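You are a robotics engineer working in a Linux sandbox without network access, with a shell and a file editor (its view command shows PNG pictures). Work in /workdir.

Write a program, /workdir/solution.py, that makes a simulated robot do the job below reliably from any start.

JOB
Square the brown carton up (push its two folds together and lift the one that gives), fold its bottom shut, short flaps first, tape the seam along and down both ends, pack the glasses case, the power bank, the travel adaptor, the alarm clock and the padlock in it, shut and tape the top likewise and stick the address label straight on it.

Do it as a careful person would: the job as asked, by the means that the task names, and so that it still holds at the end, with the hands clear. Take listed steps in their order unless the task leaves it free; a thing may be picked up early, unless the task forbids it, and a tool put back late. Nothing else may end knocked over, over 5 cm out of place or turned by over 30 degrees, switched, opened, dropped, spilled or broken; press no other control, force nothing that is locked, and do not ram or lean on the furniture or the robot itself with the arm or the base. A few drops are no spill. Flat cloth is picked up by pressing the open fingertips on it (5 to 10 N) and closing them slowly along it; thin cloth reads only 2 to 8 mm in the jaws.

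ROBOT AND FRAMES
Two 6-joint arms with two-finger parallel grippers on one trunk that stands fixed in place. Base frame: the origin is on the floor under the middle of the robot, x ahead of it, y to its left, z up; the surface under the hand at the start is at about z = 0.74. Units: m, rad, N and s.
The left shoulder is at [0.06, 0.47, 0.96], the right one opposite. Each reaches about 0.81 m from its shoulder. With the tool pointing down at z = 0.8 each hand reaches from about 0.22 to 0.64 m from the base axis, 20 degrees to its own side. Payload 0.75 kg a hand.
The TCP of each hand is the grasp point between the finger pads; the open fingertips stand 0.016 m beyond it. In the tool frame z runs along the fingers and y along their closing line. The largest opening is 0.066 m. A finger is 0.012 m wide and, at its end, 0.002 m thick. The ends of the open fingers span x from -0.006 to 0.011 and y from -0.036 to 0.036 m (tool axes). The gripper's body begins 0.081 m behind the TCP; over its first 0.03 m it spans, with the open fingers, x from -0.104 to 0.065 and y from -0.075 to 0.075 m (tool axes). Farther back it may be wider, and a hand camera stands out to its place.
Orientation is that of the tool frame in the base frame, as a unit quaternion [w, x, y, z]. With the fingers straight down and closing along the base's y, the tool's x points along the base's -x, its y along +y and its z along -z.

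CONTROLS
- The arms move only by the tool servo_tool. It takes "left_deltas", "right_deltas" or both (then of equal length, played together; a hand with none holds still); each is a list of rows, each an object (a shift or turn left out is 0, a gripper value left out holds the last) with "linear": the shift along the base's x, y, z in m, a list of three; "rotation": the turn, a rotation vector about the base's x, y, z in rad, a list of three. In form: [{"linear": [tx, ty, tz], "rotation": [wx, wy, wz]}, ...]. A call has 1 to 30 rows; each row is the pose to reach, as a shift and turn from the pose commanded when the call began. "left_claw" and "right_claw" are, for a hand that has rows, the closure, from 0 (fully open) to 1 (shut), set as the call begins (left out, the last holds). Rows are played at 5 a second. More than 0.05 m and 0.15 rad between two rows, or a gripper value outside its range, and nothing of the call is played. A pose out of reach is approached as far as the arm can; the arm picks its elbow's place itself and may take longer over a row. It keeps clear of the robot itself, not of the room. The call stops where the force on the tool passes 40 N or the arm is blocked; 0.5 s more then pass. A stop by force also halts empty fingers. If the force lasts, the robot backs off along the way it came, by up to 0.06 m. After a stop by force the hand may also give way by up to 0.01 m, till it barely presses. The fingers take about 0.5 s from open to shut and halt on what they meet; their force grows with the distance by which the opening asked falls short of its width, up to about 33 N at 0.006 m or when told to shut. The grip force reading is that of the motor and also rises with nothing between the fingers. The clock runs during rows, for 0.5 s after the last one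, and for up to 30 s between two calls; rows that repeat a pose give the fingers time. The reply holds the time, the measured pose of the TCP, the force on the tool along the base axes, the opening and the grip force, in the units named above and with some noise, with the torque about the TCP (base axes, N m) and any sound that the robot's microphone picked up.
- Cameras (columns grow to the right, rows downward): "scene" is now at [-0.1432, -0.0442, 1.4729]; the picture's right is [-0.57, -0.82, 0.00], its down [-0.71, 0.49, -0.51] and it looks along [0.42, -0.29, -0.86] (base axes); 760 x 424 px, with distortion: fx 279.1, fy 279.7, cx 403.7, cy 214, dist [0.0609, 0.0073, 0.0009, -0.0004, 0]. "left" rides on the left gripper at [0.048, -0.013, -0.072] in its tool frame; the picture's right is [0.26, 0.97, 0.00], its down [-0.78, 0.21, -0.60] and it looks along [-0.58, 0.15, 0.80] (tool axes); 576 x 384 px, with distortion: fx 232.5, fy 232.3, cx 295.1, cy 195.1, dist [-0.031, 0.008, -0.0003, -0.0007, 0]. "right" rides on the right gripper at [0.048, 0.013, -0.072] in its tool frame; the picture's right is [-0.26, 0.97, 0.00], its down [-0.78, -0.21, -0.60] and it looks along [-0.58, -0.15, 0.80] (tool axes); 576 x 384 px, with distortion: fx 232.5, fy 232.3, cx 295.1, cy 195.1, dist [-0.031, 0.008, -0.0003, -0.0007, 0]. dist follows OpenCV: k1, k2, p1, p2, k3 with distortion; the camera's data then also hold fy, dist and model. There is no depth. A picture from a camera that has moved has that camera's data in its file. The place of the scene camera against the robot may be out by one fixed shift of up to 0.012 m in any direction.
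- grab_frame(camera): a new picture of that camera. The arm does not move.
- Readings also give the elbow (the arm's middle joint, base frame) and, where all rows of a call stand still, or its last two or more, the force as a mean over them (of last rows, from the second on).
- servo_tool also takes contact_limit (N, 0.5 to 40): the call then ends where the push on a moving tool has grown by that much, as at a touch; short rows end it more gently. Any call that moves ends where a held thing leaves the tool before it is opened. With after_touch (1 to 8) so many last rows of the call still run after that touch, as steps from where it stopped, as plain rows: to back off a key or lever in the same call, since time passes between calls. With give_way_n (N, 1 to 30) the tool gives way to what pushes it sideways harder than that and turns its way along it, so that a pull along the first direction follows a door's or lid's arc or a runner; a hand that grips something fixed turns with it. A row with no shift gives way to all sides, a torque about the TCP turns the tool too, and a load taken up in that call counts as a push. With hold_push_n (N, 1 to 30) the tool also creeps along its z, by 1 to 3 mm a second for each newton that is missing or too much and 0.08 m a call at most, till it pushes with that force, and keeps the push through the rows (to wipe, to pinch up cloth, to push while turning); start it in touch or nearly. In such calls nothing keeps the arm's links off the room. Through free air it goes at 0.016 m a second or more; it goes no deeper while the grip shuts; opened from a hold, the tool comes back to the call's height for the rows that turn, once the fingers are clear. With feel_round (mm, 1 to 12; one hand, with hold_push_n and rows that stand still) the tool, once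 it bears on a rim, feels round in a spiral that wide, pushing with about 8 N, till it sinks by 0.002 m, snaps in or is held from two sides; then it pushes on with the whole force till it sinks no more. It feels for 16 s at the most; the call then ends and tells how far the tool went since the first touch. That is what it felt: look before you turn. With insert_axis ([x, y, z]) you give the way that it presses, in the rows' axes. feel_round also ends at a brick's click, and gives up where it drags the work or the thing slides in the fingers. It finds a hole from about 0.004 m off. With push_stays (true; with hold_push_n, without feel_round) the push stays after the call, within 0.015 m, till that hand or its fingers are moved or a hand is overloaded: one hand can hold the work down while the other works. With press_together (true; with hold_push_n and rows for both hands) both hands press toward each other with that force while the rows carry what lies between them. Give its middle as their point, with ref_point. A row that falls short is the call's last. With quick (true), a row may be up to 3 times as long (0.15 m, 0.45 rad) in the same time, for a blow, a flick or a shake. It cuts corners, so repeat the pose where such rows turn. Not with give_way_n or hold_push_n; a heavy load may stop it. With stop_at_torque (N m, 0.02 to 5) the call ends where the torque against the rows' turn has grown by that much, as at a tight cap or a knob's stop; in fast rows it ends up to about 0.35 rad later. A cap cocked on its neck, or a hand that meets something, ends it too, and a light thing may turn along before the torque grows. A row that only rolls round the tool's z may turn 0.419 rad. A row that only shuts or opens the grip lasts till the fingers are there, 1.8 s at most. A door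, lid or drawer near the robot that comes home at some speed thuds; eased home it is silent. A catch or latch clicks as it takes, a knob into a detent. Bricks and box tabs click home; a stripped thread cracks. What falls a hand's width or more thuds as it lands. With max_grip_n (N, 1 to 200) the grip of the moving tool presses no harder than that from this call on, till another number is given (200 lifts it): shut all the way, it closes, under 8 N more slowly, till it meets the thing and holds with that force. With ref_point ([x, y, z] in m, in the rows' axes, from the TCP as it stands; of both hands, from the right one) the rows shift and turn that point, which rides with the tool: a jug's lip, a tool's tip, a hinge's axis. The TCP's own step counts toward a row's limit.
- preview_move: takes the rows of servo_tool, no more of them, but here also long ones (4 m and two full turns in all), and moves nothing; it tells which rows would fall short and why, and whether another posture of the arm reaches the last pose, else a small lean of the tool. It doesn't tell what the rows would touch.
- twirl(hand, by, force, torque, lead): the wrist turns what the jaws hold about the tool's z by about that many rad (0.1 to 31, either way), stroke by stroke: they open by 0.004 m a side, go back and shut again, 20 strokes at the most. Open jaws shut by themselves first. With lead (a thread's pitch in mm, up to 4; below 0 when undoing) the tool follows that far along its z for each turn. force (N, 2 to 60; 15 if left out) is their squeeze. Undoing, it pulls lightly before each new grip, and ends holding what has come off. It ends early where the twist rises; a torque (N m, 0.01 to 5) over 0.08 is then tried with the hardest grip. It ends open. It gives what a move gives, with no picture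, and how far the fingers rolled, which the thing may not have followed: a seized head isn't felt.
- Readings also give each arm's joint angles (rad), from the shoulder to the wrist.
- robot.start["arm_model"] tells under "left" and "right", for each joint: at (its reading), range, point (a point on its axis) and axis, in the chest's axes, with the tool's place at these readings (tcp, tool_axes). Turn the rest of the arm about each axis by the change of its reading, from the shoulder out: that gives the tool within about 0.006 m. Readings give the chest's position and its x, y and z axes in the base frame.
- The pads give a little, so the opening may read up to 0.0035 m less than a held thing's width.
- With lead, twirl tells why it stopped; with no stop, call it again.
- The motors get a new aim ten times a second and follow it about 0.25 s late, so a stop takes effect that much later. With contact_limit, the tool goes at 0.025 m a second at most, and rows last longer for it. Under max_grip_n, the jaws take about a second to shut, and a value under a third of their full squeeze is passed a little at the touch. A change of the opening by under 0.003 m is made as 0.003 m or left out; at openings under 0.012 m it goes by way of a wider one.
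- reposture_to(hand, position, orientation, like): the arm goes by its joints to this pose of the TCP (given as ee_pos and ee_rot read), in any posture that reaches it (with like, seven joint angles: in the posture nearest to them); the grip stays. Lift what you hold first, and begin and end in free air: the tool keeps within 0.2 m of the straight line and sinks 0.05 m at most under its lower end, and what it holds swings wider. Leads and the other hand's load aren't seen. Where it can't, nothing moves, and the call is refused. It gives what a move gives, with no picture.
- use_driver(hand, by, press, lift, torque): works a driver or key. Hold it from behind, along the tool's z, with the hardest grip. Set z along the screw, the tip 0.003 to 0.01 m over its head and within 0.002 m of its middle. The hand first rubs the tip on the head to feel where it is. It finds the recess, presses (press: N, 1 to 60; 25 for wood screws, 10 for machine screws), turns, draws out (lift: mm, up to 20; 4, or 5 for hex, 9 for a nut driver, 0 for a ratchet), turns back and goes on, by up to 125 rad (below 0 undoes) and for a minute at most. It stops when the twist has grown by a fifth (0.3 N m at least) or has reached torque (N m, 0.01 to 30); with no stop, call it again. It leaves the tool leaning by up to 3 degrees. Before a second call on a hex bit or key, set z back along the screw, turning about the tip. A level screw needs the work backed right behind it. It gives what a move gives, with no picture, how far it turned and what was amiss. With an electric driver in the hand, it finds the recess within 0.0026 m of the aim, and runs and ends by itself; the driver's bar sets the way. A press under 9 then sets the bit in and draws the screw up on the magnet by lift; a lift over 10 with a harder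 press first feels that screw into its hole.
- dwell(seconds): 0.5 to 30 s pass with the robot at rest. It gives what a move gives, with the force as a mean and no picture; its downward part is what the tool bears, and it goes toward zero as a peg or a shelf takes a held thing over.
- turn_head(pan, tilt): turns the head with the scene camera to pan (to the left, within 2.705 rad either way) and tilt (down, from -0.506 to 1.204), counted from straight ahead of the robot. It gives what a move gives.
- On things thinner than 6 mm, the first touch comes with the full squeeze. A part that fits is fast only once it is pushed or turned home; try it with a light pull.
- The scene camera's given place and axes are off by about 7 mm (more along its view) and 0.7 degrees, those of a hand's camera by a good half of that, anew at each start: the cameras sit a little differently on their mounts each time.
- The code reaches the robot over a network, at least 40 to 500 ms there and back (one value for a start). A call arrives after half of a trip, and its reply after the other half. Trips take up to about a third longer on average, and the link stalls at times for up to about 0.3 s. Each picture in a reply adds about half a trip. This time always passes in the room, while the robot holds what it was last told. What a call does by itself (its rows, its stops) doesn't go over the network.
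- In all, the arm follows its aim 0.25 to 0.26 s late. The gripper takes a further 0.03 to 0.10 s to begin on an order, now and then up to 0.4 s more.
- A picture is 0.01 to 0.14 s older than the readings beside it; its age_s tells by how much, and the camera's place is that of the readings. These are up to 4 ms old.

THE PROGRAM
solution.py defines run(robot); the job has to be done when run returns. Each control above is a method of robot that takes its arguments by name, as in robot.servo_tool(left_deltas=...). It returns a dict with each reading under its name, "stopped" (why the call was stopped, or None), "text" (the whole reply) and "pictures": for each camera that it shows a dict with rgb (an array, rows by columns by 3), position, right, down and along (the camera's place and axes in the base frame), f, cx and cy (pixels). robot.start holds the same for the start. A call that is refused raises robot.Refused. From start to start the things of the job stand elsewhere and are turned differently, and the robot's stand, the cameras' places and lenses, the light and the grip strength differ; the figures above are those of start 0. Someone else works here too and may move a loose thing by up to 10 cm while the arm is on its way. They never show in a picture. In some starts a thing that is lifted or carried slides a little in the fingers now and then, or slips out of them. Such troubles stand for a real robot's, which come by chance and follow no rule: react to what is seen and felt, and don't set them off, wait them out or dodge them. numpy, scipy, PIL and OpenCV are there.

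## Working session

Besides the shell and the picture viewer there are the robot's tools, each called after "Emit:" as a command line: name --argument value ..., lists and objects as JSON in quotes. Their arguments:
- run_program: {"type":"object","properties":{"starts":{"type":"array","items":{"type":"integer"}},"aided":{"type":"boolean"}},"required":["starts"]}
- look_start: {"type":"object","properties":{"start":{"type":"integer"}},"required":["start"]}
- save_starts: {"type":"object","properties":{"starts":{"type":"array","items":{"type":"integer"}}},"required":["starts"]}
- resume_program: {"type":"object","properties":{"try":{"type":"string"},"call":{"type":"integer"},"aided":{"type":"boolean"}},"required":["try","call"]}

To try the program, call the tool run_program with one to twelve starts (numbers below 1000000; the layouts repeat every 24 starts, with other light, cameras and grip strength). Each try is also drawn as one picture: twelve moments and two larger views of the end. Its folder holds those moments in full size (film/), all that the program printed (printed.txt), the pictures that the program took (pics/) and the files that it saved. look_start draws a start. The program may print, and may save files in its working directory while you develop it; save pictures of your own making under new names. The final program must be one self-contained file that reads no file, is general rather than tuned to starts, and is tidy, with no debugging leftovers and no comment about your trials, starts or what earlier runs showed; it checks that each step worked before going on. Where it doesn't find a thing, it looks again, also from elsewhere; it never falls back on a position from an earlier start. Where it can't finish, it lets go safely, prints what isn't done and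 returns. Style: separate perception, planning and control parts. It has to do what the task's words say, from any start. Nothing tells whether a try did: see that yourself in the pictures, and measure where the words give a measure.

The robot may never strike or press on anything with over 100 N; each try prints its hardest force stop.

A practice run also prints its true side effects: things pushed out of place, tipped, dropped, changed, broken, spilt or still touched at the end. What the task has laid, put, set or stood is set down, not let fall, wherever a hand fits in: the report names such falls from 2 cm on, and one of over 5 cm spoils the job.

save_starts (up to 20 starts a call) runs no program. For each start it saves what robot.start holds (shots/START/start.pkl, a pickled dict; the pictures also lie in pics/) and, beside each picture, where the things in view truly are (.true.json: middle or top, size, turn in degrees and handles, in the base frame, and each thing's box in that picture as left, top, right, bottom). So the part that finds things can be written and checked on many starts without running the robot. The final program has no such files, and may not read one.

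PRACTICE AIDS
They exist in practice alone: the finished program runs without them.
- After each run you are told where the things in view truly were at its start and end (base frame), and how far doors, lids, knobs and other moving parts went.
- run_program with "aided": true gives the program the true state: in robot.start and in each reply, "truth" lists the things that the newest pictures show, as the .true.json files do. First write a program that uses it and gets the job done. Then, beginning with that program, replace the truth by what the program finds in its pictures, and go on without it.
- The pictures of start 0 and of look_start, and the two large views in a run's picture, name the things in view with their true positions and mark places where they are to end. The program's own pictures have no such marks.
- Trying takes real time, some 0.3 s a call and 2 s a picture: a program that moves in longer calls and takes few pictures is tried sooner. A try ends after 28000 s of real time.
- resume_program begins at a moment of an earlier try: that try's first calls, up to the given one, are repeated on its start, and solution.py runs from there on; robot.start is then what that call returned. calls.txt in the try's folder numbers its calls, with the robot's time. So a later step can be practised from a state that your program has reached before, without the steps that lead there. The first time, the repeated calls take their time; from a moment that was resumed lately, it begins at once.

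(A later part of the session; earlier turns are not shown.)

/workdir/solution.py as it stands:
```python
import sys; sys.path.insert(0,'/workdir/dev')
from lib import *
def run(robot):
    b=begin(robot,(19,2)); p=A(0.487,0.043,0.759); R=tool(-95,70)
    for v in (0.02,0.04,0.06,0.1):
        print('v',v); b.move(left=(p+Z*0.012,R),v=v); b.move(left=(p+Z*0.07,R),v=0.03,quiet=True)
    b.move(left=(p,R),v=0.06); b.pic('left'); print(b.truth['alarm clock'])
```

```bash
cd /workdir; cat dev/lib.py; cat dev/exp_stand.py
```

```text
import numpy as np, pickle, os, time, json, cv2
from scipy.spatial.transform import Rotation as Rot
np.set_printoptions(precision=4,suppress=True,linewidth=160)
A=lambda *v: np.array(v,float)
def unit(v): v=np.asarray(v,float); return v/np.linalg.norm(v)
def rv(v): return Rot.from_rotvec(v).as_matrix()
def Rx(a): return rv([a,0,0])
def Ry(a): return rv([0,a,0])
def Rz(a): return rv([0,0,a])
def logR(R): return Rot.from_matrix(R).as_rotvec()
def q_of(R):
    x,y,z,w=Rot.from_matrix(R).as_quat(); return [float(w),float(x),float(y),float(z)]
def R_of(q): return Rot.from_quat([q[1],q[2],q[3],q[0]]).as_matrix()
def frame(z,yhint):
    z=unit(z); y=np.array(yhint,float); y=unit(y-z*(y@z))
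    return np.column_stack([np.cross(y,z),y,z])
def framex(z,xhint):
    z=unit(z); x=np.array(xhint,float); x=unit(x-z*(x@z))
    return np.column_stack([x,np.cross(z,x),z])
D=np.radians
SH={'left':A(0.06,0.47,0.96),'right':A(0.06,-0.47,0.96)}
SG={'left':A(-1,1,1,-1,1,-1),'right':A(1,1,1,1,1,1)}
LO=A(-3.05433,-1.81514,0.03491,-3.05433,-1.8326,-3.05433); HI=A(3.05433,1.22173,3.10669,3.05433,2.19911,3.05433)
LT=0.1997
def fk(h,q,full=False):
    q=np.asarray(q)*SG[h]
    R1=Rz(q[0]); R2=R1@Ry(q[1]); e=SH[h]+R2@A(0.0596,0,0.3); R3=R2@Ry(q[2]); w=e+R3@A(0,0,0.3)
    R4=R3@Rz(q[3]); R5=R4@Ry(q[4]); R=R5@Rz(q[5]); p=w+R@A(0,0,LT)
    if full: return p,R,e,w,[R1,R2,R3,R4,R5]
    return p,R
def ik(h,p,R):
    "all in-range solutions"
    w=p-R[:,2]*LT-SH[h]; q0=np.arctan2(w[1],w[0]); r=np.hypot(w[0],w[1]); d=np.hypot(r,w[2])
    L1=np.hypot(0.0596,0.3); a=np.arctan2(0.0596,0.3)
    c=(d*d-L1*L1-0.09)/(2*L1*0.3)
    if abs(c)>1: return []
    b=np.arccos(c); q2=b+a; q1=np.arctan2(r,w[2])-np.arctan2(0.3*np.sin(b),L1+0.3*np.cos(b))-a
    M=(Rz(q0)@Ry(q1+q2)).T@R
    out=[]
    for s in (1,-1):
        q4=s*np.arccos(np.clip(M[2,2],-1,1)); q3=np.arctan2(s*M[1,2],s*M[0,2]); q5=np.arctan2(s*M[2,1],-s*M[2,0])
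        q=A(q0,q1,q2,q3,q4,q5)*SG[h]
        if np.all(q>LO) and np.all(q<HI): out.append(q)
    return out
def q7(q): return [float(x) for x in (q[0],q[1],0,q[2],q[3],q[4],q[5])]
def q6(q): return A(q[0],q[1],q[3],q[4],q[5],q[6])
def jaxes(h,q):
    p,R,e,w,Rs=fk(h,q,True); s=SG[h]
    ax=[A(0,0,1),Rs[0][:,1],Rs[1][:,1],Rs[2][:,2],Rs[3][:,1],R[:,2]]; pt=[SH[h],SH[h],e,w,w,w]
    return p,R,e,w,np.array([a*x for a,x in zip(ax,s)]),np.array(pt)
def gtorque(h,q,load=None):
    p,R,e,w,ax,pt=jaxes(h,q)
    ms=[(0.8,SH[h]+(e-SH[h])*0.7,2),(0.32,e+(w-e)*0.35,3),(0.41,e+(w-e)*0.83,4),(0.115,w+R[:,2]*0.047,5),(0.55,w+R@A(-0.012,0,0.1),6)]
    if load: ms.append((load[0],p+R@load[1],6))
    t=np.zeros(6)
    for m,c,n in ms: t[:n]+=(np.cross(c-pt[:n],A(0,0,-9.81*m))*ax[:n]).sum(1)
    return t
COMP=A(0.011,0.003,0.0026,0.013,0.013,0.03)
def near(h,p,R,q):
    s=ik(h,p,R)
    if not s: raise ValueError(f'no ik {h} {p} {R[:,2]}')
    return min(s,key=lambda x:np.abs(x-q).sum())
OFF14={'right':D([-1.38,-0.1,0.1,4.5,-0.42,-0.15]),'left':D([-0.05,0.05,-0.35,-0.34,0.67,-2.4])}
MOUNT14={'right':np.r_[D([-0.41,-0.37,0.13]),0.0047,0.0001,-0.0033],'left':np.r_[D([-0.14,-0.25,0.33]),0,-0.0003,0.0044]}
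class Hand: pass
class Bot:
    def __init__(s,robot,state=None):
        s.r=robot; s.h={k:Hand() for k in SH}; s.n=0; s.truth={}; s.log=[]; s.clock=0; s.vars={}
        for k in SH: s.h[k].off=OFF14[k]
        if state: s.load(state)
        else:
            s.take(robot.start)
            for k,h in s.h.items():
                h.cp,h.cR=h.rp.copy(),h.rR.copy(); h.dp,h.dR=h.p,h.R; h.dq=h.q+h.off; h.dir=np.zeros(6); h.load=None
    def load(s,state):
        d=pickle.load(open(state,'rb')); s.n=d['n']; s.truth=d['truth']; s.vars=d['vars']; s.clock=d['clock']
        for k in SH: s.h[k].__dict__.update(d[k])
    def save(s):
        os.makedirs('st',exist_ok=True)
        pickle.dump({'n':s.n,'truth':s.truth,'vars':s.vars,'clock':s.clock,**{k:s.h[k].__dict__ for k in SH}},open(f'st/{s.n}.pkl','wb'))
    def take(s,r):
        for t in r.get('truth',[]): s.truth[t['name']]=dict(t,n=s.n)
        s.last=r
        if 'left_ee_pos' not in r: return
        s.clock=r['clock']
        for k,h in s.h.items():
            h.q=q6(r[k+'_joint angles']); h.rp=A(*r[k+'_ee_pos']); h.rR=R_of(r[k+'_ee_rot']); p0,R0=fk(k,h.q); h.p,h.R=fk(k,h.q+h.off); h.p=h.p+h.rp-p0; h.f=A(*r[k+'_wrist_force']); h.t=A(*r[k+'_ft_torque'])
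            h.open=r[k+'_opening']; h.grip=r[k+'_gripper_force']
    def call(s,name,**kw):
        s.n+=1
        try: r=getattr(s.r,name)(**kw)
        except s.r.Refused as e:
            print('REFUSED',name,e); s.save(); raise
        s.take(r); return r
    def show(s,hs,tag=''):
        for k in hs:
            h=s.h[k]; print(f'[{s.n} t={s.clock}] {tag} {k[0]} p={h.p.round(3)} err={((h.p-h.dp)*1000).round(1)} rerr={np.degrees(logR(h.R@h.dR.T)).round(1)} f={h.f} op={h.open} g={h.grip}'+(f' STOP {s.last["stopped"]}' if s.last.get('stopped') else ''))
        for l in s.last['text'].split('\n'):
            if not l.startswith(('clock','left_','right_','chest','head','left joints','right joints')): print('   >>',l)
    def aim(s,k,p,R,q=None):
        h=s.h[k]; q=near(k,p,R,h.dq) if q is None else q
        h.dir=np.clip(h.dir+(q-h.dq)/0.003,-1,1); h.dq=q; h.dp,h.dR=p,R
        g=gtorque(k,q,h.load); fr=A(2,5+1.3*abs(g[1]),3+1.3*abs(g[2]),3,3,3)*1e-3*0.85
        qc=q-h.off-COMP*g+fr*h.dir
        F=getattr(h,'F',None)
        if F is not None:
            h.Fn=getattr(h,'Fn',np.zeros(3)); d=F-h.Fn; h.Fn=h.Fn+d*min(1,getattr(h,'Frate',2.5)/(np.linalg.norm(d)+1e-9))
            _,_,_,_,ax,pt=jaxes(k,q); qc=qc+COMP*(np.cross(p+R@getattr(h,'Fat',np.zeros(3))-pt,h.Fn)*ax).sum(1)
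        return qc
    def jump(s,k,p,R,like=None):
        p=A(*p); h=s.h[k]; qc=s.aim(k,p,R,like); cp,cR=fk(k,qc)
        r=s.call('reposture_to',hand=k,position=cp.tolist(),orientation=q_of(cR),like=q7(qc))
        h.cp,h.cR=cp,cR; s.show([k],'jump'); s.save(); return r
    def rows(s,paths,claw={},quiet=False,**kw):
        "paths: hand -> list of poses (one per row)"
        n=max(len(v) for v in paths.values())
        for i in range(0,n,30):
            a=dict(kw)
            for k,v in paths.items():
                h=s.h[k]; v=[fk(k,s.aim(k,A(*p),R)) for p,R in (v+[v[-1]]*(n-len(v)))[i:i+30]]
                a[k+'_deltas']=[{'linear':(p-h.cp).tolist(),'rotation':logR(R@h.cR.T).tolist()} for p,R in v]
                if k in claw and i==0: a[k+'_claw']=float(claw[k])
                h.np_,h.nR=v[-1]
            r=s.call('servo_tool',**a)
            for k in paths: h=s.h[k]; h.cp,h.cR=A(*h.np_),h.nR
            if not quiet or r['stopped']: s.show(paths,'rows')
            if r['stopped']:
                for k in paths:
                    h=s.h[k]; h.dp,h.dR,h.dq=h.p,h.R,h.q+h.off; h.dir=np.zeros(6); h.cp,h.cR=h.rp,h.rR; h.Fn=np.zeros(3)
            s.save()
            if r['stopped']: break
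        return r
    def move(s,left=None,right=None,v=0.15,w=0.6,claw={},**kw):
        "each hand: a pose or list of way poses; (p,None) keeps the turn"
        W={k:(x if isinstance(x,list) else [x]) for k,x in (('left',left),('right',right)) if x is not None}
        m=max(len(x) for x in W.values()); cur={k:(s.h[k].dp,s.h[k].dR) for k in W}
        dense={k:[cur[k]] for k in W}; T=[0]
        for j in range(m):
            t=1e-4
            for k in W:
                p,R=W[k][min(j,len(W[k])-1)]; p0,R0=dense[k][-1]
                p=p0 if p is None else A(*p); R=R0 if R is None else R
                dense[k].append((p,R)); t=max(t,np.linalg.norm(p-p0)/v,np.linalg.norm(logR(R@R0.T))/w)
            T.append(T[-1]+t)
        n=max(1,int(np.ceil(T[-1]/0.2))); paths={k:[] for k in W}
        for t in np.linspace(0,T[-1],n+1)[1:]:
            j=min(np.searchsorted(T,t),m); f=(t-T[j-1])/(T[j]-T[j-1])
            for k in W:
                (p0,R0),(p1,R1)=dense[k][j-1],dense[k][j]
                paths[k].append((p0+f*(p1-p0),rv(f*logR(R1@R0.T))@R0))
        return s.rows(paths,claw,**kw)
    def grip(s,k,c,n=3,**kw):
        h=s.h[k]; return s.rows({k:[(h.dp,h.dR)]*n},{k:c},**kw)
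    def pic(s,c,tag=None):
        r=s.call('grab_frame',camera=c); s.save(); p=dict(r['pictures'][c])
        if c in SH:
            h=s.h[c]; p0,R0=fk(c,h.q); p1,R1=fk(c,h.q+h.off); m=MOUNT14[c]; Q=R1@rv(m[:3])@R0.T; p['raw']={a:p[a] for a in('position','right','down','along')}
            p['position']=p1+R1@(R0.T@(p['position']-p0)+m[3:])
            for a in('right','down','along'): p[a]=Q@p[a]
        os.makedirs('my',exist_ok=True)
        name=f'my/{s.n:03d}_{c}'+(f'_{tag}' if tag else '')
        cv2.imwrite(name+'.png',p['rgb'][:,:,::-1]); pickle.dump({'pic':p,'truth':r.get('truth'),'hands':{k:dict(s.h[k].__dict__) for k in SH}},open(name+'.pkl','wb'))
        return p
    def head(s,pan,tilt):
        s.call('turn_head',pan=pan,tilt=tilt); s.save()
    def wait(s,t):
        s.call('dwell',seconds=t); s.save()
    def carton(s,*only):
        out=[]; o2=[]
        for n,t in s.truth.items():
            if t['n']!=s.n: continue
            if 'now' in t: out.append(f"{n.replace('brown carton ','').replace(' flap','').replace(' wall','').replace(' bottom','B').replace(' top','T')}={t['now']:g}")
            elif n=='brown carton' or any(o in n for o in only) or ('tape' in n and 'gun' not in n): o2.append(f"{n.split()[-1]} {t.get('centre',t.get('top'))} yaw {t.get('yaw')} tilt {t.get('tilt')}")
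        print('    T',' '.join(sorted(out)),'|','; '.join(o2))
    def see(s,c='scene',*only):
        s.pic(c); s.carton(*only)
def project(pic,P):
    P=np.atleast_2d(P)-pic['position']; x=P@pic['right']; y=P@pic['down']; z=P@pic['along']; x=x/z; y=y/z
    k1,k2,p1,p2,k3=pic['dist']; r2=x*x+y*y; g=1+k1*r2+k2*r2*r2+k3*r2**3
    return np.stack([pic['cx']+pic['f']*(x*g+2*p1*x*y+p2*(r2+2*x*x)),pic['cy']+pic['fy']*(y*g+p1*(r2+2*y*y)+2*p2*x*y)],1)
def rays(pic,uv):
    K=np.array([[pic['f'],0,pic['cx']],[0,pic['fy'],pic['cy']],[0,0,1]])
    n=cv2.undistortPoints(np.asarray(uv,float).reshape(-1,1,2),K,np.asarray(pic['dist'],float)).reshape(-1,2)
    return n[:,:1]*pic['right']+n[:,1:]*pic['down']+pic['along']
def onz(pic,uv,z):
    d=rays(pic,uv); return pic['position']+d*((z-pic['position'][2])/d[:,2])[:,None]
def planeview(pic,o,ex,ey,rx,ry,res=0.0005,grid=0.02):
    xs=np.arange(rx[0],rx[1],res); ys=np.arange(ry[0],ry[1],res); X,Y=np.meshgrid(xs,ys)
    uv=project(pic,o+X.reshape(-1,1)*ex+Y.reshape(-1,1)*ey).astype(np.float32).reshape(*X.shape,2)
    im=cv2.remap(np.ascontiguousarray(pic['rgb'][:,:,::-1]),uv[...,0],uv[...,1],cv2.INTER_CUBIC)
    if grid:
        g=im.copy()
        for v in np.arange(np.ceil(rx[0]/grid),rx[1]/grid)*grid:
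            u=int(round((v-rx[0])/res)); cv2.line(g,(u,0),(u,im.shape[0]),(0,255,255),1); cv2.putText(im,f'{v*100:.0f}',(u+2,10),0,0.38,(0,0,255),1)
        for v in np.arange(np.ceil(ry[0]/grid),ry[1]/grid)*grid:
            u=int(round((v-ry[0])/res)); cv2.line(g,(0,u),(im.shape[1],u),(0,255,255),1); cv2.putText(im,f'{v*100:.0f}',(0,u-2),0,0.38,(0,0,255),1)
        im=cv2.addWeighted(im,0.75,g,0.25,0)
    return im

def begin(robot,state=None):
    import sys,glob
    sys.stdout=open('log.txt','w',buffering=1)
    if state: state=glob.glob(f'/workdir/runs/{state[0]:03d}_*/st/{state[1]}.pkl')[0]
    return Bot(robot,state)
DOWN=frame([0,0,-1],[0,1,0])
TIP=A(0.0037,0,0.016); Z=A(0,0,1)
def at(p,R,t=TIP): return (p-R@t,R)
def aimz(head,pitch): return A(np.cos(D(head))*np.cos(D(pitch)),np.sin(D(head))*np.cos(D(pitch)),-np.sin(D(pitch)))
def tool(head,pitch,roll=0):
    "z heading/pitch below horizontal; roll 0: closing axis level, D405 up"
    return Rz(D(head))@Ry(D(90+pitch))@Rz(D(roll))
import sys; sys.path.insert(0,'/workdir/dev')
from lib import *
def run(robot):
    b=begin(robot); b.head(-0.3,0.85); HL,HR=b.h['left'],b.h['right']
    for p,R,q in ((A(0.487,0.043,0.759),tool(-95,70),A(0.50,0.34,0.76)),(A(0.559,0.03,0.765),tool(2,55),A(0.59,0.33,0.766))):
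        b.jump('left',p+Z*0.07,R); b.move(left=(p,R),v=0.06); b.grip('left',1,4)
        if HL.open<0.03 and b.clock: return
        b.move(left=[(p+Z*0.09,R),(q+Z*0.09,R),(q,R)],v=0.12); b.grip('left',0,3); b.move(left=(q+Z*0.09,R))
    c=A(0.497,-0.145,0.7435); U=A(0,1,0); W=A(1,0,0)
    def wall(sg,a,s,out=0,w=0): a=D(a); return c+U*sg*0.1215+s*(-np.cos(a)*U+np.sin(a)*Z)+sg*(0.0035+out)*(np.sin(a)*U+np.cos(a)*Z)+w*W
    RL=tool(-68,53,-90); RR=tool(90,78); eR=A(-0.006,0,0.016)
    b.grip('left',1)
    pr=c-U*0.318; RV=tool(90,90)
    b.jump('right',*at(pr+A(0,-0.008,0.08),RV,eR)); b.move(right=at(pr-U*0.008+Z*0.002,RV,eR),v=0.06)
    c=c+U*0.03; pl=c+U*0.1245-W*0.02+A(0,0,-0.0015); pr=c-U*0.318
    b.move(right=at(pr-U*0.003,RR,eR),v=0.04); b.see()
    b.jump('left',*at(pl+A(0,0.01,0.08),RL)); 
    b.move(left=at(pl+U*0.008,RL),v=0.06); b.see()
    HL.F=A(0,-18,-1); HR.F=A(0,18,0); b.rows({'left':[at(pl,RL)]*9,'right':[at(pr,RR,eR)]*9}); b.see()
    def R_(a):
        f=np.clip((a-25)/60,0,1); p=(1-f)*(c-U*0.1215+0.1965*(-np.cos(D(a))*U+np.sin(D(a))*Z)-0.0065*Z)+f*wall(-1,a,0.175)
        return at(p,tool(90,78*(1-f)),eR*A(1-f,1,1))
    def L_(a):
        f=np.clip((a-45)/45,0,1); return at((1-f)*pl+f*wall(1,a,0.05,0,-0.02),tool(-68,53-28*f,-90))
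    a0=2
    for a,F in ((8,18),(14,12),(25,6),(45,3),(70,2),(90,1)):
        HL.F=A(0,-F,-1); HR.F=A(0,F,0); aa=np.linspace(a0,a,4)[1:]; a0=a
        b.move(left=[L_(x) for x in aa],right=[R_(x) for x in aa],v=0.05); b.see()
        if b.truth['brown carton left wall']['now']<4: return
    b.move(right=at(wall(-1,90,0.13),tool(90,0,90)),v=0.05); b.see()
    b.move(left=at(wall(1,90,0.13),tool(-68,12,-90)),v=0.05); b.see()
    HL.F=A(0,-8,0); HR.F=A(0,8,0); b.rows({k:[(b.h[k].dp,b.h[k].dR)]*4 for k in SH}); b.see()
    m=c+Z*0.13
    def both(a,z): 
        p=A(m[0],m[1],z); return at(p+U*0.125,tool(-68,12,-90)),at(p-U*0.125,tool(90,0,90+a))
    for a,z in ((0,0.91),(45,0.955),(90,0.93),(90,0.886)):
        l,r=both(a,z); b.move(left=l,right=r,v=0.06); b.see()
    HL.F=HR.F=A(0,0,0)
    b.move(left=(HL.dp+U*0.03,None),right=(HR.dp-U*0.03,None),v=0.03); b.see()
    b.move(left=(HL.dp+U*0.05,None),right=(HR.dp-U*0.05,None),v=0.06); b.see()
```

View /workdir/start0/pics/000_scene.png

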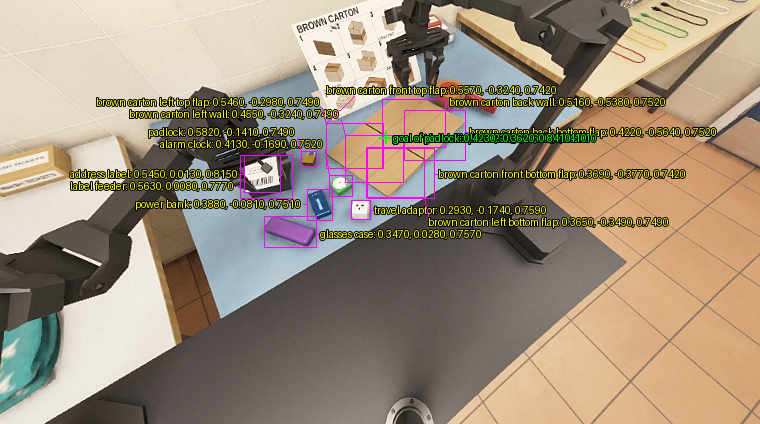

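```bash
cd /workdir; cat dev/dry dev/view.py dev/ov.py dev/layouts.py; python3 dev/layouts.py; cat shots/14/pics/000_scene.true.json | head -c 5000
```

```text
#!/usr/bin/env python3
import sys,os,pickle,runpy,io; sys.path.insert(0,'/workdir/dev')
import lib; from lib import *
os.makedirs('/workdir/tmp/dry',exist_ok=True); os.chdir('/workdir/tmp/dry')
class R:
    class Refused(Exception): pass
    start=pickle.load(open('/workdir/shots/14/start.pkl','rb'))
def call(s,name,**kw):
    s.n+=1
    for k,h in s.h.items():
        if hasattr(h,'dq'): h.p,h.R,h.q=h.dp,h.dR,h.dq-h.off
        if k+'_deltas' in kw:
            p=np.zeros(3);Q=np.eye(3)
            for d in kw[k+'_deltas']:
                p2=A(*d['linear']);Q2=rv(d['rotation'])
                if np.linalg.norm(p2-p)>0.05 or np.linalg.norm(logR(Q2@Q.T))>0.15: sys.stderr.write(f'step too big call {s.n} {k}\n')
                p,Q=p2,Q2
    s.last={'stopped':None,'text':'','pictures':R.start['pictures']}; return s.last
Bot.see=lambda s,*a:(call(s,"x"),s.truth.__setitem__("brown carton left wall",{"now":50}))
Bot.call=call; Bot.save=lambda s:None; Bot.pic=lambda s,c,t=None:call(s,'x')['pictures'][c]
oa=Bot.aim
def aim(s,k,p,R_,q=None):
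    q0=s.h[k].dq; r=oa(s,k,p,R_,q)
    if np.abs(r-q0).max()>0.6 and sys._getframe(1).f_code.co_name!='jump': sys.stderr.write(f'joint jump call {s.n} {k} {q0.round(2)} {r.round(2)}\n')
    if np.any(r<LO+0.01) or np.any(r>HI-0.01): sys.stderr.write(f'limit call {s.n} {k} {r.round(2)}\n')
    return r
Bot.aim=aim
runpy.run_path('/workdir/solution.py')['run'](R()); sys.stderr.write('dry ok\n')
import sys,glob,os,cv2
sys.path.insert(0,'/workdir/tmp'); from mont import *
# view.py run [cols] [scale] [filter...]
def last(): return sorted(glob.glob('/workdir/runs/*'),key=os.path.getmtime)[-1]
run=sys.argv[1]; run=last() if run=='last' else glob.glob(f'/workdir/runs/{run}*')[0]
cols=int(sys.argv[2]); sc=float(sys.argv[3]); flt=sys.argv[4:]
crop=None
if flt and flt[0].startswith('c:'): crop=list(map(int,flt[0][2:].split(','))); flt=flt[1:]
ims=[]
for f in sorted(glob.glob(run+'/my/*.png')):
    b=os.path.basename(f)
    if flt and not any(x in b for x in flt): continue
    i=cv2.imread(f)
    if 'scene' in b:
        if crop: i=i[crop[1]:crop[3],crop[0]:crop[2]]; i=cv2.resize(i,None,fx=576/i.shape[1],fy=576/i.shape[1],interpolation=cv2.INTER_CUBIC)
    else: i=cv2.rotate(i,cv2.ROTATE_180)
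    i=i.copy(); cv2.putText(i,b[:-4],(4,16),0,0.55,(0,0,255),2); ims.append(i)
cv2.imwrite('/workdir/tmp/v.png',montage(ims,cols,sc)); print(run,len(ims))
import sys,glob,os; sys.path[:0]=['/workdir/dev','/workdir/tmp']
from lib import *; from mont import *
run=sys.argv[1]; run=sorted(glob.glob('/workdir/runs/*'),key=os.path.getmtime)[-1] if run=='last' else glob.glob(f'/workdir/runs/{run}*')[0]
ims=[]
for f in sorted(glob.glob(run+'/my/*.pkl')):
    if sys.argv[4:] and not any(x in os.path.basename(f) for x in sys.argv[4:]): continue
    d=pickle.load(open(f,'rb')); p=d['pic']; im=cv2.resize(p['rgb'][:,:,::-1],None,fx=2,fy=2,interpolation=cv2.INTER_CUBIC)
    for t in d['truth']:
        if 'size' in t and 'centre' in t:
            P=np.array([(a,b,c) for a in(-.5,.5) for b in(-.5,.5) for c in(-.5,.5)])*t['size']@Rz(D(t['yaw'])).T+t['centre']
            if ((P-p['position'])@p['along']).min()<0.02: continue
            u=np.round(project(p,P)*2+.5).astype(int)
            for i in range(8):
                for k in(1,2,4):
                    if not i&k: cv2.line(im,u[i].tolist(),u[i|k].tolist(),(0,0,255),1)
    ims.append(im if 'scene' in f else cv2.rotate(im,cv2.ROTATE_180))
cv2.imwrite('/workdir/tmp/v.png',montage(ims,int(sys.argv[2]),float(sys.argv[3])/2))
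import sys; sys.path.insert(0,'/workdir/dev'); sys.path.insert(0,'/workdir/tmp')
from lib import *; from mont import montage
import glob
ims=[]
for n in range(24):
    st=pickle.load(open(f'/workdir/shots/{n}/start.pkl','rb')); pic=st['pictures']['scene']
    im=planeview(pic,A(0.85,0.5,0.74),A(0,-1,0),A(-1,0,0),(0,1.4),(0,0.7),0.0036,0)
    T={}
    for f in glob.glob(f'/workdir/shots/{n}/pics/*.true.json'):
        for t in json.load(open(f))['things']: T[t['name']]=t
    px=lambda p:(int((0.5-p[1])/0.0036),int((0.85-p[0])/0.0036))
    for k,t in T.items():
        if 'size' in t and 'centre' in t:
            c=A(*t['centre']); R=Rz(D(t['yaw'])); sx,sy=t['size'][0]/2,t['size'][1]/2; q=[(-sx,-sy),(sx,-sy),(sx,sy),(-sx,sy)]
            if k=='brown carton': q=[(-.124,-.146),(.315,-.146),(.315,.146),(-.124,.146)]
            cv2.polylines(im,[np.array([px(c+R@A(a,b,0)) for a,b in q])],True,(0,0,255) if 'feeder' in k else (0,255,255),1)
    cv2.line(im,px((0.85,0)),px((0.15,0)),(0,255,0),1); cv2.line(im,px((0.45,0.5)),px((0.45,-0.9)),(0,255,0),1)
    cv2.putText(im,str(n),(3,16),0,0.6,(0,0,255),2); ims.append(im)
cv2.imwrite('/workdir/tmp/v.png',montage(ims,4))
{"time_s": 0.0, "things": [{"name": "brown carton", "centre": [0.497, -0.145, 0.742], "size": [0.25, 0.096, 0.004], "yaw": -90.0, "tilt": 0, "foot_top_z": [0.74, 0.743]}, {"name": "glasses case", "centre": [0.437, 0.213, 0.757], "size": [0.14, 0.052, 0.034], "yaw": -2.0, "tilt": 0, "foot_top_z": [0.74, 0.774], "box": [317, 234, 345, 280]}, {"name": "brown carton inside", "top": [0.455, -0.145, 0.841], "size": [0.238, 0.183], "yaw": -90.0}, {"name": "power bank", "centre": [0.427, 0.128, 0.751], "size": [0.092, 0.048, 0.022], "yaw": 3.0, "tilt": 0, "foot_top_z": [0.74, 0.762], "box": [353, 245, 372, 277]}, {"name":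 "travel adaptor", "centre": [0.559, 0.03, 0.759], "size": [0.048, 0.048, 0.038], "yaw": -88.0, "tilt": 0, "foot_top_z": [0.74, 0.778], "box": [391, 213, 408, 232]}, {"name": "alarm clock", "centre": [0.487, 0.043, 0.752], "size": [0.056, 0.054, 0.025], "yaw": -95.0, "tilt": 0, "foot_top_z": [0.74, 0.765], "box": [384, 233, 404, 253]}, {"name": "padlock", "centre": [0.41, 0.307, 0.749], "size": [0.038, 0.064, 0.018], "yaw": -45.0, "tilt": 0, "foot_top_z": [0.74, 0.758], "box": [286, 258, 308, 279]}, {"name": "address label", "centre": [0.63, 0.168, 0.815], "size": [0.092, 0.13, 0.0], "yaw": -90.0, "tilt": 0, "foot_top_z": [0.815, 0.816], "box": [338, 178, 370, 208]}, {"name": "brown carton left bottom flap", "centre": [0.403, -0.117, 0.749], "handles": [[0.362, -0.149, 0.75]], "moves": "turns", "axis": [0.0, -1.0, 0.03], "pivot": [0.453, -0.117, 0.749], "now": 0.0, "shut_open": [90.0, 0.0], "box": [417, 252, 492, 286]}, {"name": "brown carton front bottom flap", "centre": [0.399, -0.145, 0.742], "handles": [[0.358, -0.104, 0.742]], "moves": "turns", "axis": [0.0, 1.0, 0.0], "pivot": [0.449, -0.145, 0.742], "now": 0.0, "shut_open": [90.0, 0.0], "box": [417, 256, 514, 289]}, {"name": "label feeder", "centre": [0.648, 0.168, 0.777], "size": [0.12, 0.118, 0.075], "yaw": -90.0, "tilt": 0, "foot_top_z": [0.74, 0.815], "box": [335, 176, 377, 216]}, {"name": "brown carton left wall", "centre": [0.497, -0.117, 0.749], "moves": "turns", "axis": [-1.0, 0.0, 0.0], "pivot": [0.497, -0.215, 0.751], "now": 2.0, "shut_open": [90.0, 0.0], "box": [416, 228, 487, 255]}, {"name": "brown carton back bottom flap", "centre": [0.399, -0.34, 0.752], "handles": [[0.358, -0.381, 0.752]], "moves": "turns", "axis": [0.0, -1.0, 0.0], "pivot": [0.449, -0.34, 0.752], "now": 0.0, "shut_open": [90.0, 0.0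], "box": [489, 254, 595, 287]}, {"name": "brown carton right bottom flap", "centre": [0.403, -0.368, 0.745], "handles": [[0.362, -0.336, 0.744]], "moves": "turns", "axis": [0.0, 1.0, -0.03], "pivot": [0.453, -0.368, 0.745], "now": -0.0, "shut_open": [90.0, 0.0], "box": [516, 286, 543, 287]}]}
```

View /workdir/tmp/v.png

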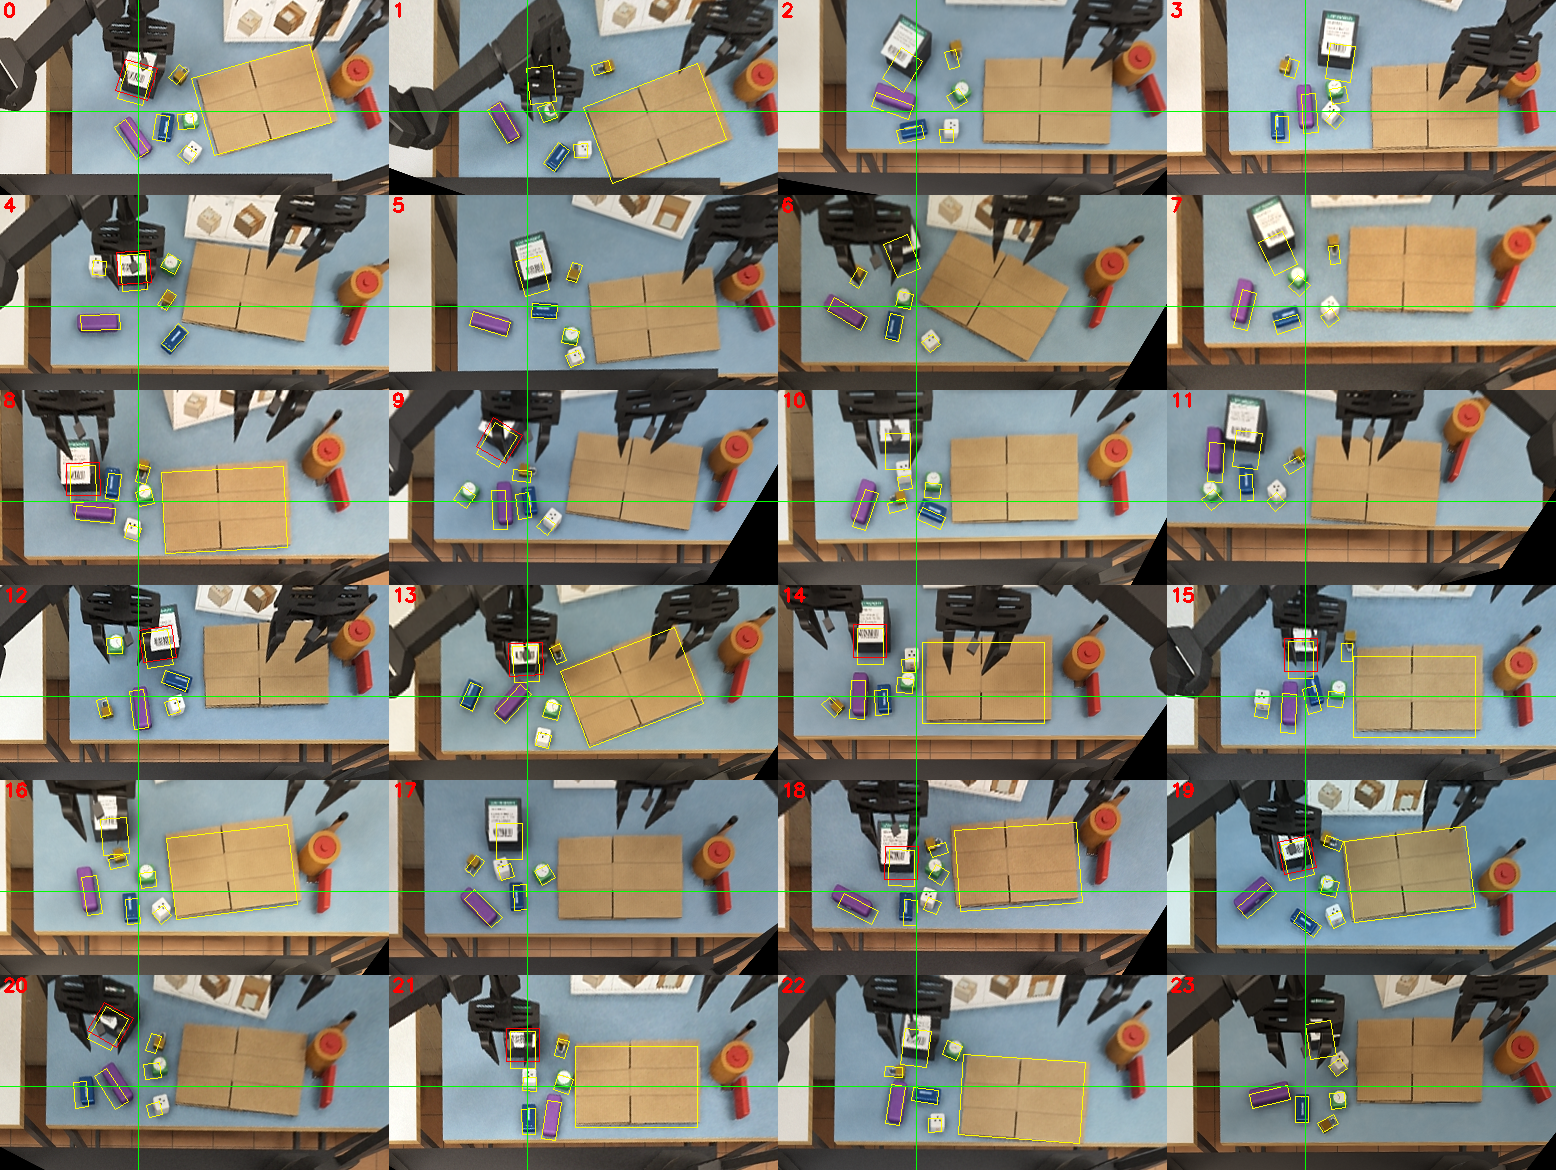

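```bash
cd /workdir; cp dev/exp_stand.py solution.py; dev/dry; cat dev/log
```

```text
#!/bin/bash
d=$(ls -dt /workdir/runs/*/ | head -1); echo $d; cat $d/log.txt | sed 's/  */ /g' | sed -E 's/ (back|front|left|right)[BT]=-?0(\.[0-4])? / /g; s/ (back|front|left|right)[BT]=-?0(\.[0-4])? / /g; s/ rows / /; s/\[ /[/g; s/ \]/]/g' | grep -E "${2:-.}" | tail -${1:-100}; cat $d/printed.txt | tail -8dry ok
```

Emit:
run_program --starts '[14]' --aided true

```text
start 14: the program ran to its end; ended at 85 s after 53 calls; force stops 0; side effects: none; picture: runs/022_start14/film.png
truly, at the start (base frame, m): brown carton middle [0.497, -0.145, 0.742], turned -90.0 degrees; glasses case middle [0.437, 0.213, 0.757], turned -2.0 degrees; brown carton inside top [0.455, -0.145, 0.841], turned -90.0 degrees; power bank middle [0.427, 0.128, 0.751], turned 3.0 degrees; travel adaptor middle [0.559, 0.03, 0.759], turned -88.0 degrees; alarm clock middle [0.487, 0.043, 0.752], turned -95.0 degrees; padlock middle [0.41, 0.307, 0.749], turned -45.0 degrees; address label middle [0.63, 0.168, 0.815], turned -90.0 degrees; brown carton left bottom flap middle [0.403, -0.117, 0.749], turned to 0.0 degrees (shut 90.0, open 0.0); brown carton front bottom flap middle [0.399, -0.145, 0.742], turned to 0.0 degrees (shut 90.0, open 0.0); label feeder middle [0.648, 0.168, 0.777], turned -90.0 degrees; brown carton left wall middle [0.497, -0.117, 0.749], turned to 2.0 degrees (shut 90.0, open 0.0); brown carton back bottom flap middle [0.399, -0.34, 0.752], turned to 0.0 degrees (shut 90.0, open 0.0); brown carton right bottom flap middle [0.403, -0.368, 0.745], turned to -0.0 degrees (shut 90.0, open 0.0)
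truly, at the end (base frame, m): brown carton middle [0.613, -0.094, 0.742], turned -74.0 degrees; glasses case middle [0.437, 0.213, 0.757], turned -2.0 degrees; brown carton inside top [0.572, -0.106, 0.841], turned -74.0 degrees; power bank middle [0.428, 0.127, 0.751], turned 3.0 degrees; travel adaptor middle [0.563, 0.055, 0.759], turned -80.0 degrees; alarm clock middle [0.5, 0.343, 0.752], turned -95.0 degrees; padlock middle [0.41, 0.307, 0.749], turned -45.0 degrees; address label middle [0.63, 0.168, 0.815], turned -90.0 degrees; brown carton back bottom flap middle [0.571, -0.307, 0.769], turned to -0.7 degrees (shut 90.0, open 0.0); brown carton right bottom flap middle [0.583, -0.333, 0.754], turned to 0.9 degrees (shut 90.0, open 0.0); label feeder middle [0.648, 0.168, 0.777], turned -90.0 degrees; brown carton back wall middle [0.665, -0.281, 0.769], turned to 173.2 degrees (shut 90.0, open 0.0); brown carton left bottom flap middle [0.515, -0.092, 0.758], turned to -1.0 degrees (shut 90.0, open 0.0); brown carton left wall middle [0.605, -0.067, 0.757], turned to 6.8 degrees (shut 90.0, open 0.0); red tape gun middle [0.511, -0.57, 0.769], turned 5.0 degrees; brown carton front bottom flap middle [0.519, -0.121, 0.743], turned to 1.0 degrees (shut 90.0, open 0.0)
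truly, parts that move: brown carton left bottom flap turns from 90 (shut) to 0 (open) degrees: 0 at the start, -1 to 0 on the way, -1 at the end; brown carton front bottom flap turns from 90 (shut) to 0 (open) degrees: 0 at the start, 0 to 1 on the way, 1 at the end; brown carton left wall turns from 90 (shut) to 0 (open) degrees: 2 at the start, 2 to 44.7 on the way, 6.8 at the end; brown carton back bottom flap turns from 90 (shut) to 0 (open) degrees: 0 at the start, -0.7 to 0 on the way, -0.7 at the end; brown carton right bottom flap turns from 90 (shut) to 0 (open) degrees: -0 at the start, -0 to 1.2 on the way, 0.9 at the end; brown carton left top flap turns from 90 (shut) to 0 (open) degrees: 0 at the start, -0.7 to 0 on the way, -0.6 at the end; brown carton front top flap turns from 90 (shut) to 0 (open) degrees: 0 at the start, 0 to 1.4 on the way, 1.4 at the end; brown carton back wall turns from 90 (shut) to 0 (open) degrees: 178 at the start, 135.3 to 178 on the way, 173.2 at the end
```

```bash
cd /workdir; dev/log 100; python3 dev/view.py last 4 0.65 c:250,100,650,380
```

```text
/workdir/runs/022_start14/
[2 t=3.7] jump l p=[0.486 0.043 0.832] err=[-0.8 -0.2 3.] rerr=[0.1 -0.3 0.1] f=[-13.9 10.2 2.8] op=0.066 g=0.2
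[3 t=5.7] l p=[0.486 0.043 0.76] err=[-1. 0. 1.] rerr=[0.1 0.3 0.] f=[-8.6 7.3 4.2] op=0.066 g=0.1
[4 t=7.5] l p=[0.488 0.042 0.76] err=[0.5 -1.1 1.1] rerr=[-0. -0.1 -0.1] f=[-5.9 5.5 4.8] op=0.0533 g=21.3
[5 t=12.4] l p=[0.5 0.342 0.762] err=[-0. 1.7 2.] rerr=[-0.1 -0.1 -0.] f=[2.2 -0.1 3.9] op=0.0533 g=21.0
[6 t=14.0] l p=[0.5 0.342 0.761] err=[-0.3 1.7 1.1] rerr=[-0. 0. 0.] f=[-2.8 0.4 3.4] op=0.066 g=0.0
[7 t=15.4] l p=[0.499 0.342 0.849] err=[-0.9 1.7 -0.8] rerr=[0.1 -0.2 0.3] f=[0.1 0.2 -6.7] op=0.066 g=0.1
[8 t=18.5] jump l p=[0.558 0.028 0.838] err=[-0.6 -1.6 3.] rerr=[0. -0.2 -0.4] f=[-15.1 18.7 1.1] op=0.066 g=0.0
[9 t=20.5] l p=[0.559 0.03 0.768] err=[-0.1 -0.3 3.] rerr=[0. -0.2 0.1] f=[-13.7 15.5 5.5] op=0.066 g=0.1
[10 t=22.3] l p=[0.56 0.028 0.768] err=[0.7 -2. 3.4] rerr=[-0.3 -0.3 -0.2] f=[-15.3 18.3 4.] op=0.0474 g=21.2
[11 t=24.2] l p=[0.559 0.031 0.852] err=[-31.4 -299.3 85.7] rerr=[-0.3 -0.5 -0.6] f=[-14.9 18.1 1.] op=0.0 g=13.8 STOP stopped in row 5 (left hand): the held thing left the tool; the commanded pose is now the measured one
 >> stopped in row 5 (left hand): the held thing left the tool; the commanded pose is now the measured one
[12 t=25.7] l p=[0.559 0.028 0.854] err=[0.1 -2.9 2.6] rerr=[-0.2 -0.5 -0.1] f=[7.9 -8.9 -4.2] op=0.0657 g=0.0
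[13 t=28.9] l p=[0.592 0.326 0.866] err=[1.6 -3.9 10.3] rerr=[-1.1 -0.9 0.3] f=[13.1 -4.7 -4.1] op=0.0657 g=0.1
[14 t=30.9] l p=[0.592 0.325 0.867] err=[1.7 -4.5 11.1] rerr=[-0.9 -1.2 0.] f=[8.8 -2.5 -4.4] op=0.0 g=17.3
[15 t=33.8] jump r p=[0.498 -0.477 0.841] err=[0.5 -0.5 1.5] rerr=[-0. -0.3 -0.1] f=[1. 0.8 4.9] op=0.066 g=0.0
[16 t=36.1] r p=[0.496 -0.479 0.764] err=[-0.5 -1.5 2.2] rerr=[-0.3 -0.2 -0.] f=[-0.5 -0.2 3.9] op=0.066 g=0.2
[17 t=37.9] r p=[0.496 -0.446 0.759] err=[-1.3 -0.9 0.7] rerr=[-0.2 0.2 -0.] f=[-9. 0.4 2.9] op=0.066 g=0.1
 T back=178 frontT=0 | carton [0.495, -0.123, 0.742] yaw -89.0 tilt 0
[19 t=40.6] jump l p=[0.476 0.029 0.836] err=[-1. -0.3 1.5] rerr=[0. -0.2 -0.4] f=[-7.5 6.3 4.2] op=0.0 g=16.5
[20 t=42.9] l p=[0.477 0.029 0.756] err=[0.2 0.7 1.] rerr=[-0.1 -0.2 -0.] f=[-8.2 6.8 6.5] op=0.0 g=16.3
 T back=178 left=2 | carton [0.495, -0.123, 0.742] yaw -89.0 tilt 0
[22 t=46.0] l p=[0.478 0.019 0.757] err=[0.7 -0.6 2.3] rerr=[-0. -0.7 -0.9] f=[-4.5 18.4 6.2] op=0.0 g=16.2
[22 t=46.0] r p=[0.496 -0.443 0.758] err=[-0.6 -1.3 0.1] rerr=[0.1 0.2 -0.] f=[-2.4 -14.8 4.1] op=0.066 g=0.0
 T back=178 left=2 | carton [0.496, -0.12, 0.743] yaw -90.0 tilt 0
[24 t=47.9] l p=[0.477 0.019 0.757] err=[0.6 -0.7 1.9] rerr=[-0.1 -0.5 -0.6] f=[-1.9 14.6 3.] op=0.0 g=16.3
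[24 t=47.9] r p=[0.496 -0.442 0.778] err=[-1. -1.4 -0.3] rerr=[0.1 0.4 -0.] f=[0.7 -14.7 -6.] op=0.066 g=0.1
 T back=172.1 left=7.9 | carton [0.496, -0.12, 0.743] yaw -90.0 tilt 0
[26 t=49.8] l p=[0.477 0.02 0.755] err=[-0.1 -0.3 0.7] rerr=[0.1 -0.3 -0.7] f=[-6.2 13.7 5.] op=0.0 g=16.5
[26 t=49.8] r p=[0.498 -0.438 0.799] err=[0.8 -1.2 -0.2] rerr=[0.2 -0.1 0.3] f=[0.7 -11.4 -6.9] op=0.066 g=0.0
 T back=166.4 left=13.6 | carton [0.496, -0.12, 0.742] yaw -89.0 tilt 0
[28 t=51.9] l p=[0.477 0.02 0.755] err=[-0. -0. 0.3] rerr=[0.2 -0.2 -0.7] f=[-3.7 8.4 4.5] op=0.0 g=16.5
[28 t=51.9] r p=[0.498 -0.432 0.834] err=[0.5 -8.1 -0.8] rerr=[-0.1 -0.2 0.1] f=[0.2 -8.1 -6.5] op=0.066 g=0.0
 T back=165.5 left=14.5 | carton [0.496, -0.119, 0.751] yaw -89.0 tilt 4
[30 t=54.6] l p=[0.481 0.024 0.755] err=[4.5 3.8 0.2] rerr=[0.1 -0.3 -0.2] f=[-1.3 4.8 2.7] op=0.0 g=16.1
[30 t=54.6] r p=[0.499 -0.39 0.885] err=[2.2 -5.4 2.9] rerr=[-0.3 -0.7 -0.5] f=[-7. -2.3 3.6] op=0.066 g=0.0
 T back=135.3 left=44.7 | carton [0.5, -0.117, 0.742] yaw -90.0 tilt 0
[32 t=57.5] l p=[0.472 0.011 0.777] err=[-3.9 -2.7 -2.8] rerr=[0.4 0.1 -0.7] f=[10. -9.6 -10.6] op=0.0 g=15.7
[32 t=57.5] r p=[0.495 -0.316 0.915] err=[-1.8 0.7 0.2] rerr=[-0.2 0.1 0.4] f=[-0.6 -0.8 2.2] op=0.066 g=0.0
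 T back=154.7 left=25.3 | carton [0.515, -0.119, 0.804] yaw -78.0 tilt 22
[34 t=60.3] l p=[0.473 0.024 0.798] err=[-1.6 -0.5 -1.8] rerr=[0.3 0. -0.4] f=[9.4 -7.3 -8.8] op=0.0 g=16.7
[34 t=60.3] r p=[0.499 -0.26 0.921] err=[1.8 -4.1 3.] rerr=[0. -0.4 -0.6] f=[-8.1 -1.5 3.7] op=0.066 g=0.1
 T back=159.3 frontT=0.7 left=20.7 rightB=0.5 | carton [0.549, -0.095, 0.827] yaw -72.0 tilt 29
[36 t=64.4] r p=[0.5 -0.256 0.875] err=[-0.8 0.5 1.1] rerr=[0.2 -0.1 0.3] f=[-7.9 -1.3 4.6] op=0.066 g=0.0
 T back=164.6 frontT=1 left=15.4 rightB=1.2 | carton [0.558, -0.091, 0.822] yaw -71.0 tilt 27
[38 t=67.3] l p=[0.49 0.024 0.873] err=[-4.6 -2.2 -4.] rerr=[0.4 0.2 -0.4] f=[2.8 -2.2 -7.1] op=0.0 g=16.2
 T back=168.1 backB=-0.6 left=11.9 leftT=-0.7 right=11.9 rightB=1.2 | carton [0.573, -0.094, 0.834] yaw -77.0 tilt 40
[40 t=69.4] l p=[0.478 0.011 0.877] err=[-16.8 -14.7 -0.1] rerr=[-0.4 -0.1 -2.2] f=[1.2 -1. -6.7] op=0.0 g=16.0
[40 t=69.4] r p=[0.493 -0.24 0.875] err=[-8. 16.1 1.2] rerr=[0.3 -0. 2.2] f=[-5.7 -1.2 3.3] op=0.066 g=0.0
 T back=168.2 backB=-0.6 left=11.8 leftT=-0.7 right=11.8 rightB=1.2 | carton [0.571, -0.098, 0.834] yaw -75.0 tilt 40
[42 t=71.6] l p=[0.477 0.009 0.916] err=[-17.4 -16.7 2.4] rerr=[-0.5 -0.5 -2.8] f=[8.9 -7.2 -8.7] op=0.0 g=16.7
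[42 t=71.6] r p=[0.493 -0.239 0.91] err=[-8. 16.6 0.] rerr=[0.3 0.2 2.2] f=[9.7 0. -7.4] op=0.066 g=0.0
 T back=168.1 backB=-0.6 left=11.9 leftT=-0.7 right=11.9 rightB=1.2 | carton [0.579, -0.1, 0.848] yaw -73.0 tilt 47
[44 t=74.3] l p=[0.477 0.008 0.958] err=[-17.8 -17.5 -0.] rerr=[-0.1 0.1 -3.] f=[0.8 -0.8 -8.3] op=0.0 g=16.6
[44 t=74.3] r p=[0.491 -0.239 0.953] err=[-8.9 16.8 0.7] rerr=[0.2 0.1 2.3] f=[7.1 -0.1 -6.7] op=0.066 g=0.1
 T back=168 backB=-0.6 left=12 leftT=-0.7 right=12 rightB=1.2 | carton [0.594, -0.094, 0.856] yaw -80.0 tilt 43
[46 t=77.1] l p=[0.478 0.009 0.939] err=[-16.7 -16.9 5.7] rerr=[-0.8 -0.6 -2.6] f=[0.7 -1.8 3.7] op=0.0 g=16.4
[46 t=77.1] r p=[0.488 -0.239 0.927] err=[-9.5 16.9 0.4] rerr=[0.2 -0. 2.3] f=[-4.6 -1. 2.9] op=0.066 g=0.0
 T back=173.2 backB=-0.7 frontB=1 left=6.8 leftB=-1 leftT=-0.6 rightB=0.9 | carton [0.613, -0.094, 0.742] yaw -74.0 tilt 0
[48 t=79.2] l p=[0.478 0.01 0.893] err=[-16.1 -15.9 3.8] rerr=[-0.3 -0.1 -2.4] f=[-7. 6.4 5.] op=0.0 g=16.9
[48 t=79.2] r p=[0.486 -0.239 0.886] err=[-10.9 17.4 3.5] rerr=[0.2 -0.2 2.2] f=[-7.5 -1.9 3.7] op=0.066 g=0.2
 T back=173.2 backB=-0.7 frontB=1 left=6.8 leftB=-1 leftT=-0.6 rightB=0.9 | carton [0.613, -0.094, 0.742] yaw -74.0 tilt 0
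[50 t=81.7] l p=[0.494 0.055 0.889] err=[-0.9 -0.7 0.] rerr=[-0.1 -0.3 -0.4] f=[10. -7.3 -8.3] op=0.0 g=16.4
[50 t=81.7] r p=[0.497 -0.285 0.884] err=[-0.5 0.6 1.6] rerr=[0.2 -0.3 0.3] f=[-7.3 1.1 4.8] op=0.066 g=0.1
 T back=173.2 backB=-0.7 frontB=1 left=6.8 leftB=-1 leftT=-0.6 rightB=0.9 | carton [0.613, -0.094, 0.742] yaw -74.0 tilt 0
[52 t=84.0] l p=[0.495 0.106 0.889] err=[0.1 -0. -0.5] rerr=[-0.1 -0.1 -0.2] f=[9.1 -5.7 -8.3] op=0.0 g=16.2
[52 t=84.0] r p=[0.497 -0.335 0.883] err=[0.2 1.3 1.2] rerr=[0.1 -0. 0.3] f=[-6.9 0.7 3.1] op=0.066 g=0.0
 T back=173.2 backB=-0.7 frontB=1 left=6.8 leftB=-1 rightB=0.9 | carton [0.613, -0.094, 0.742] yaw -74.0 tilt 0
/workdir/runs/022_start14 18
```

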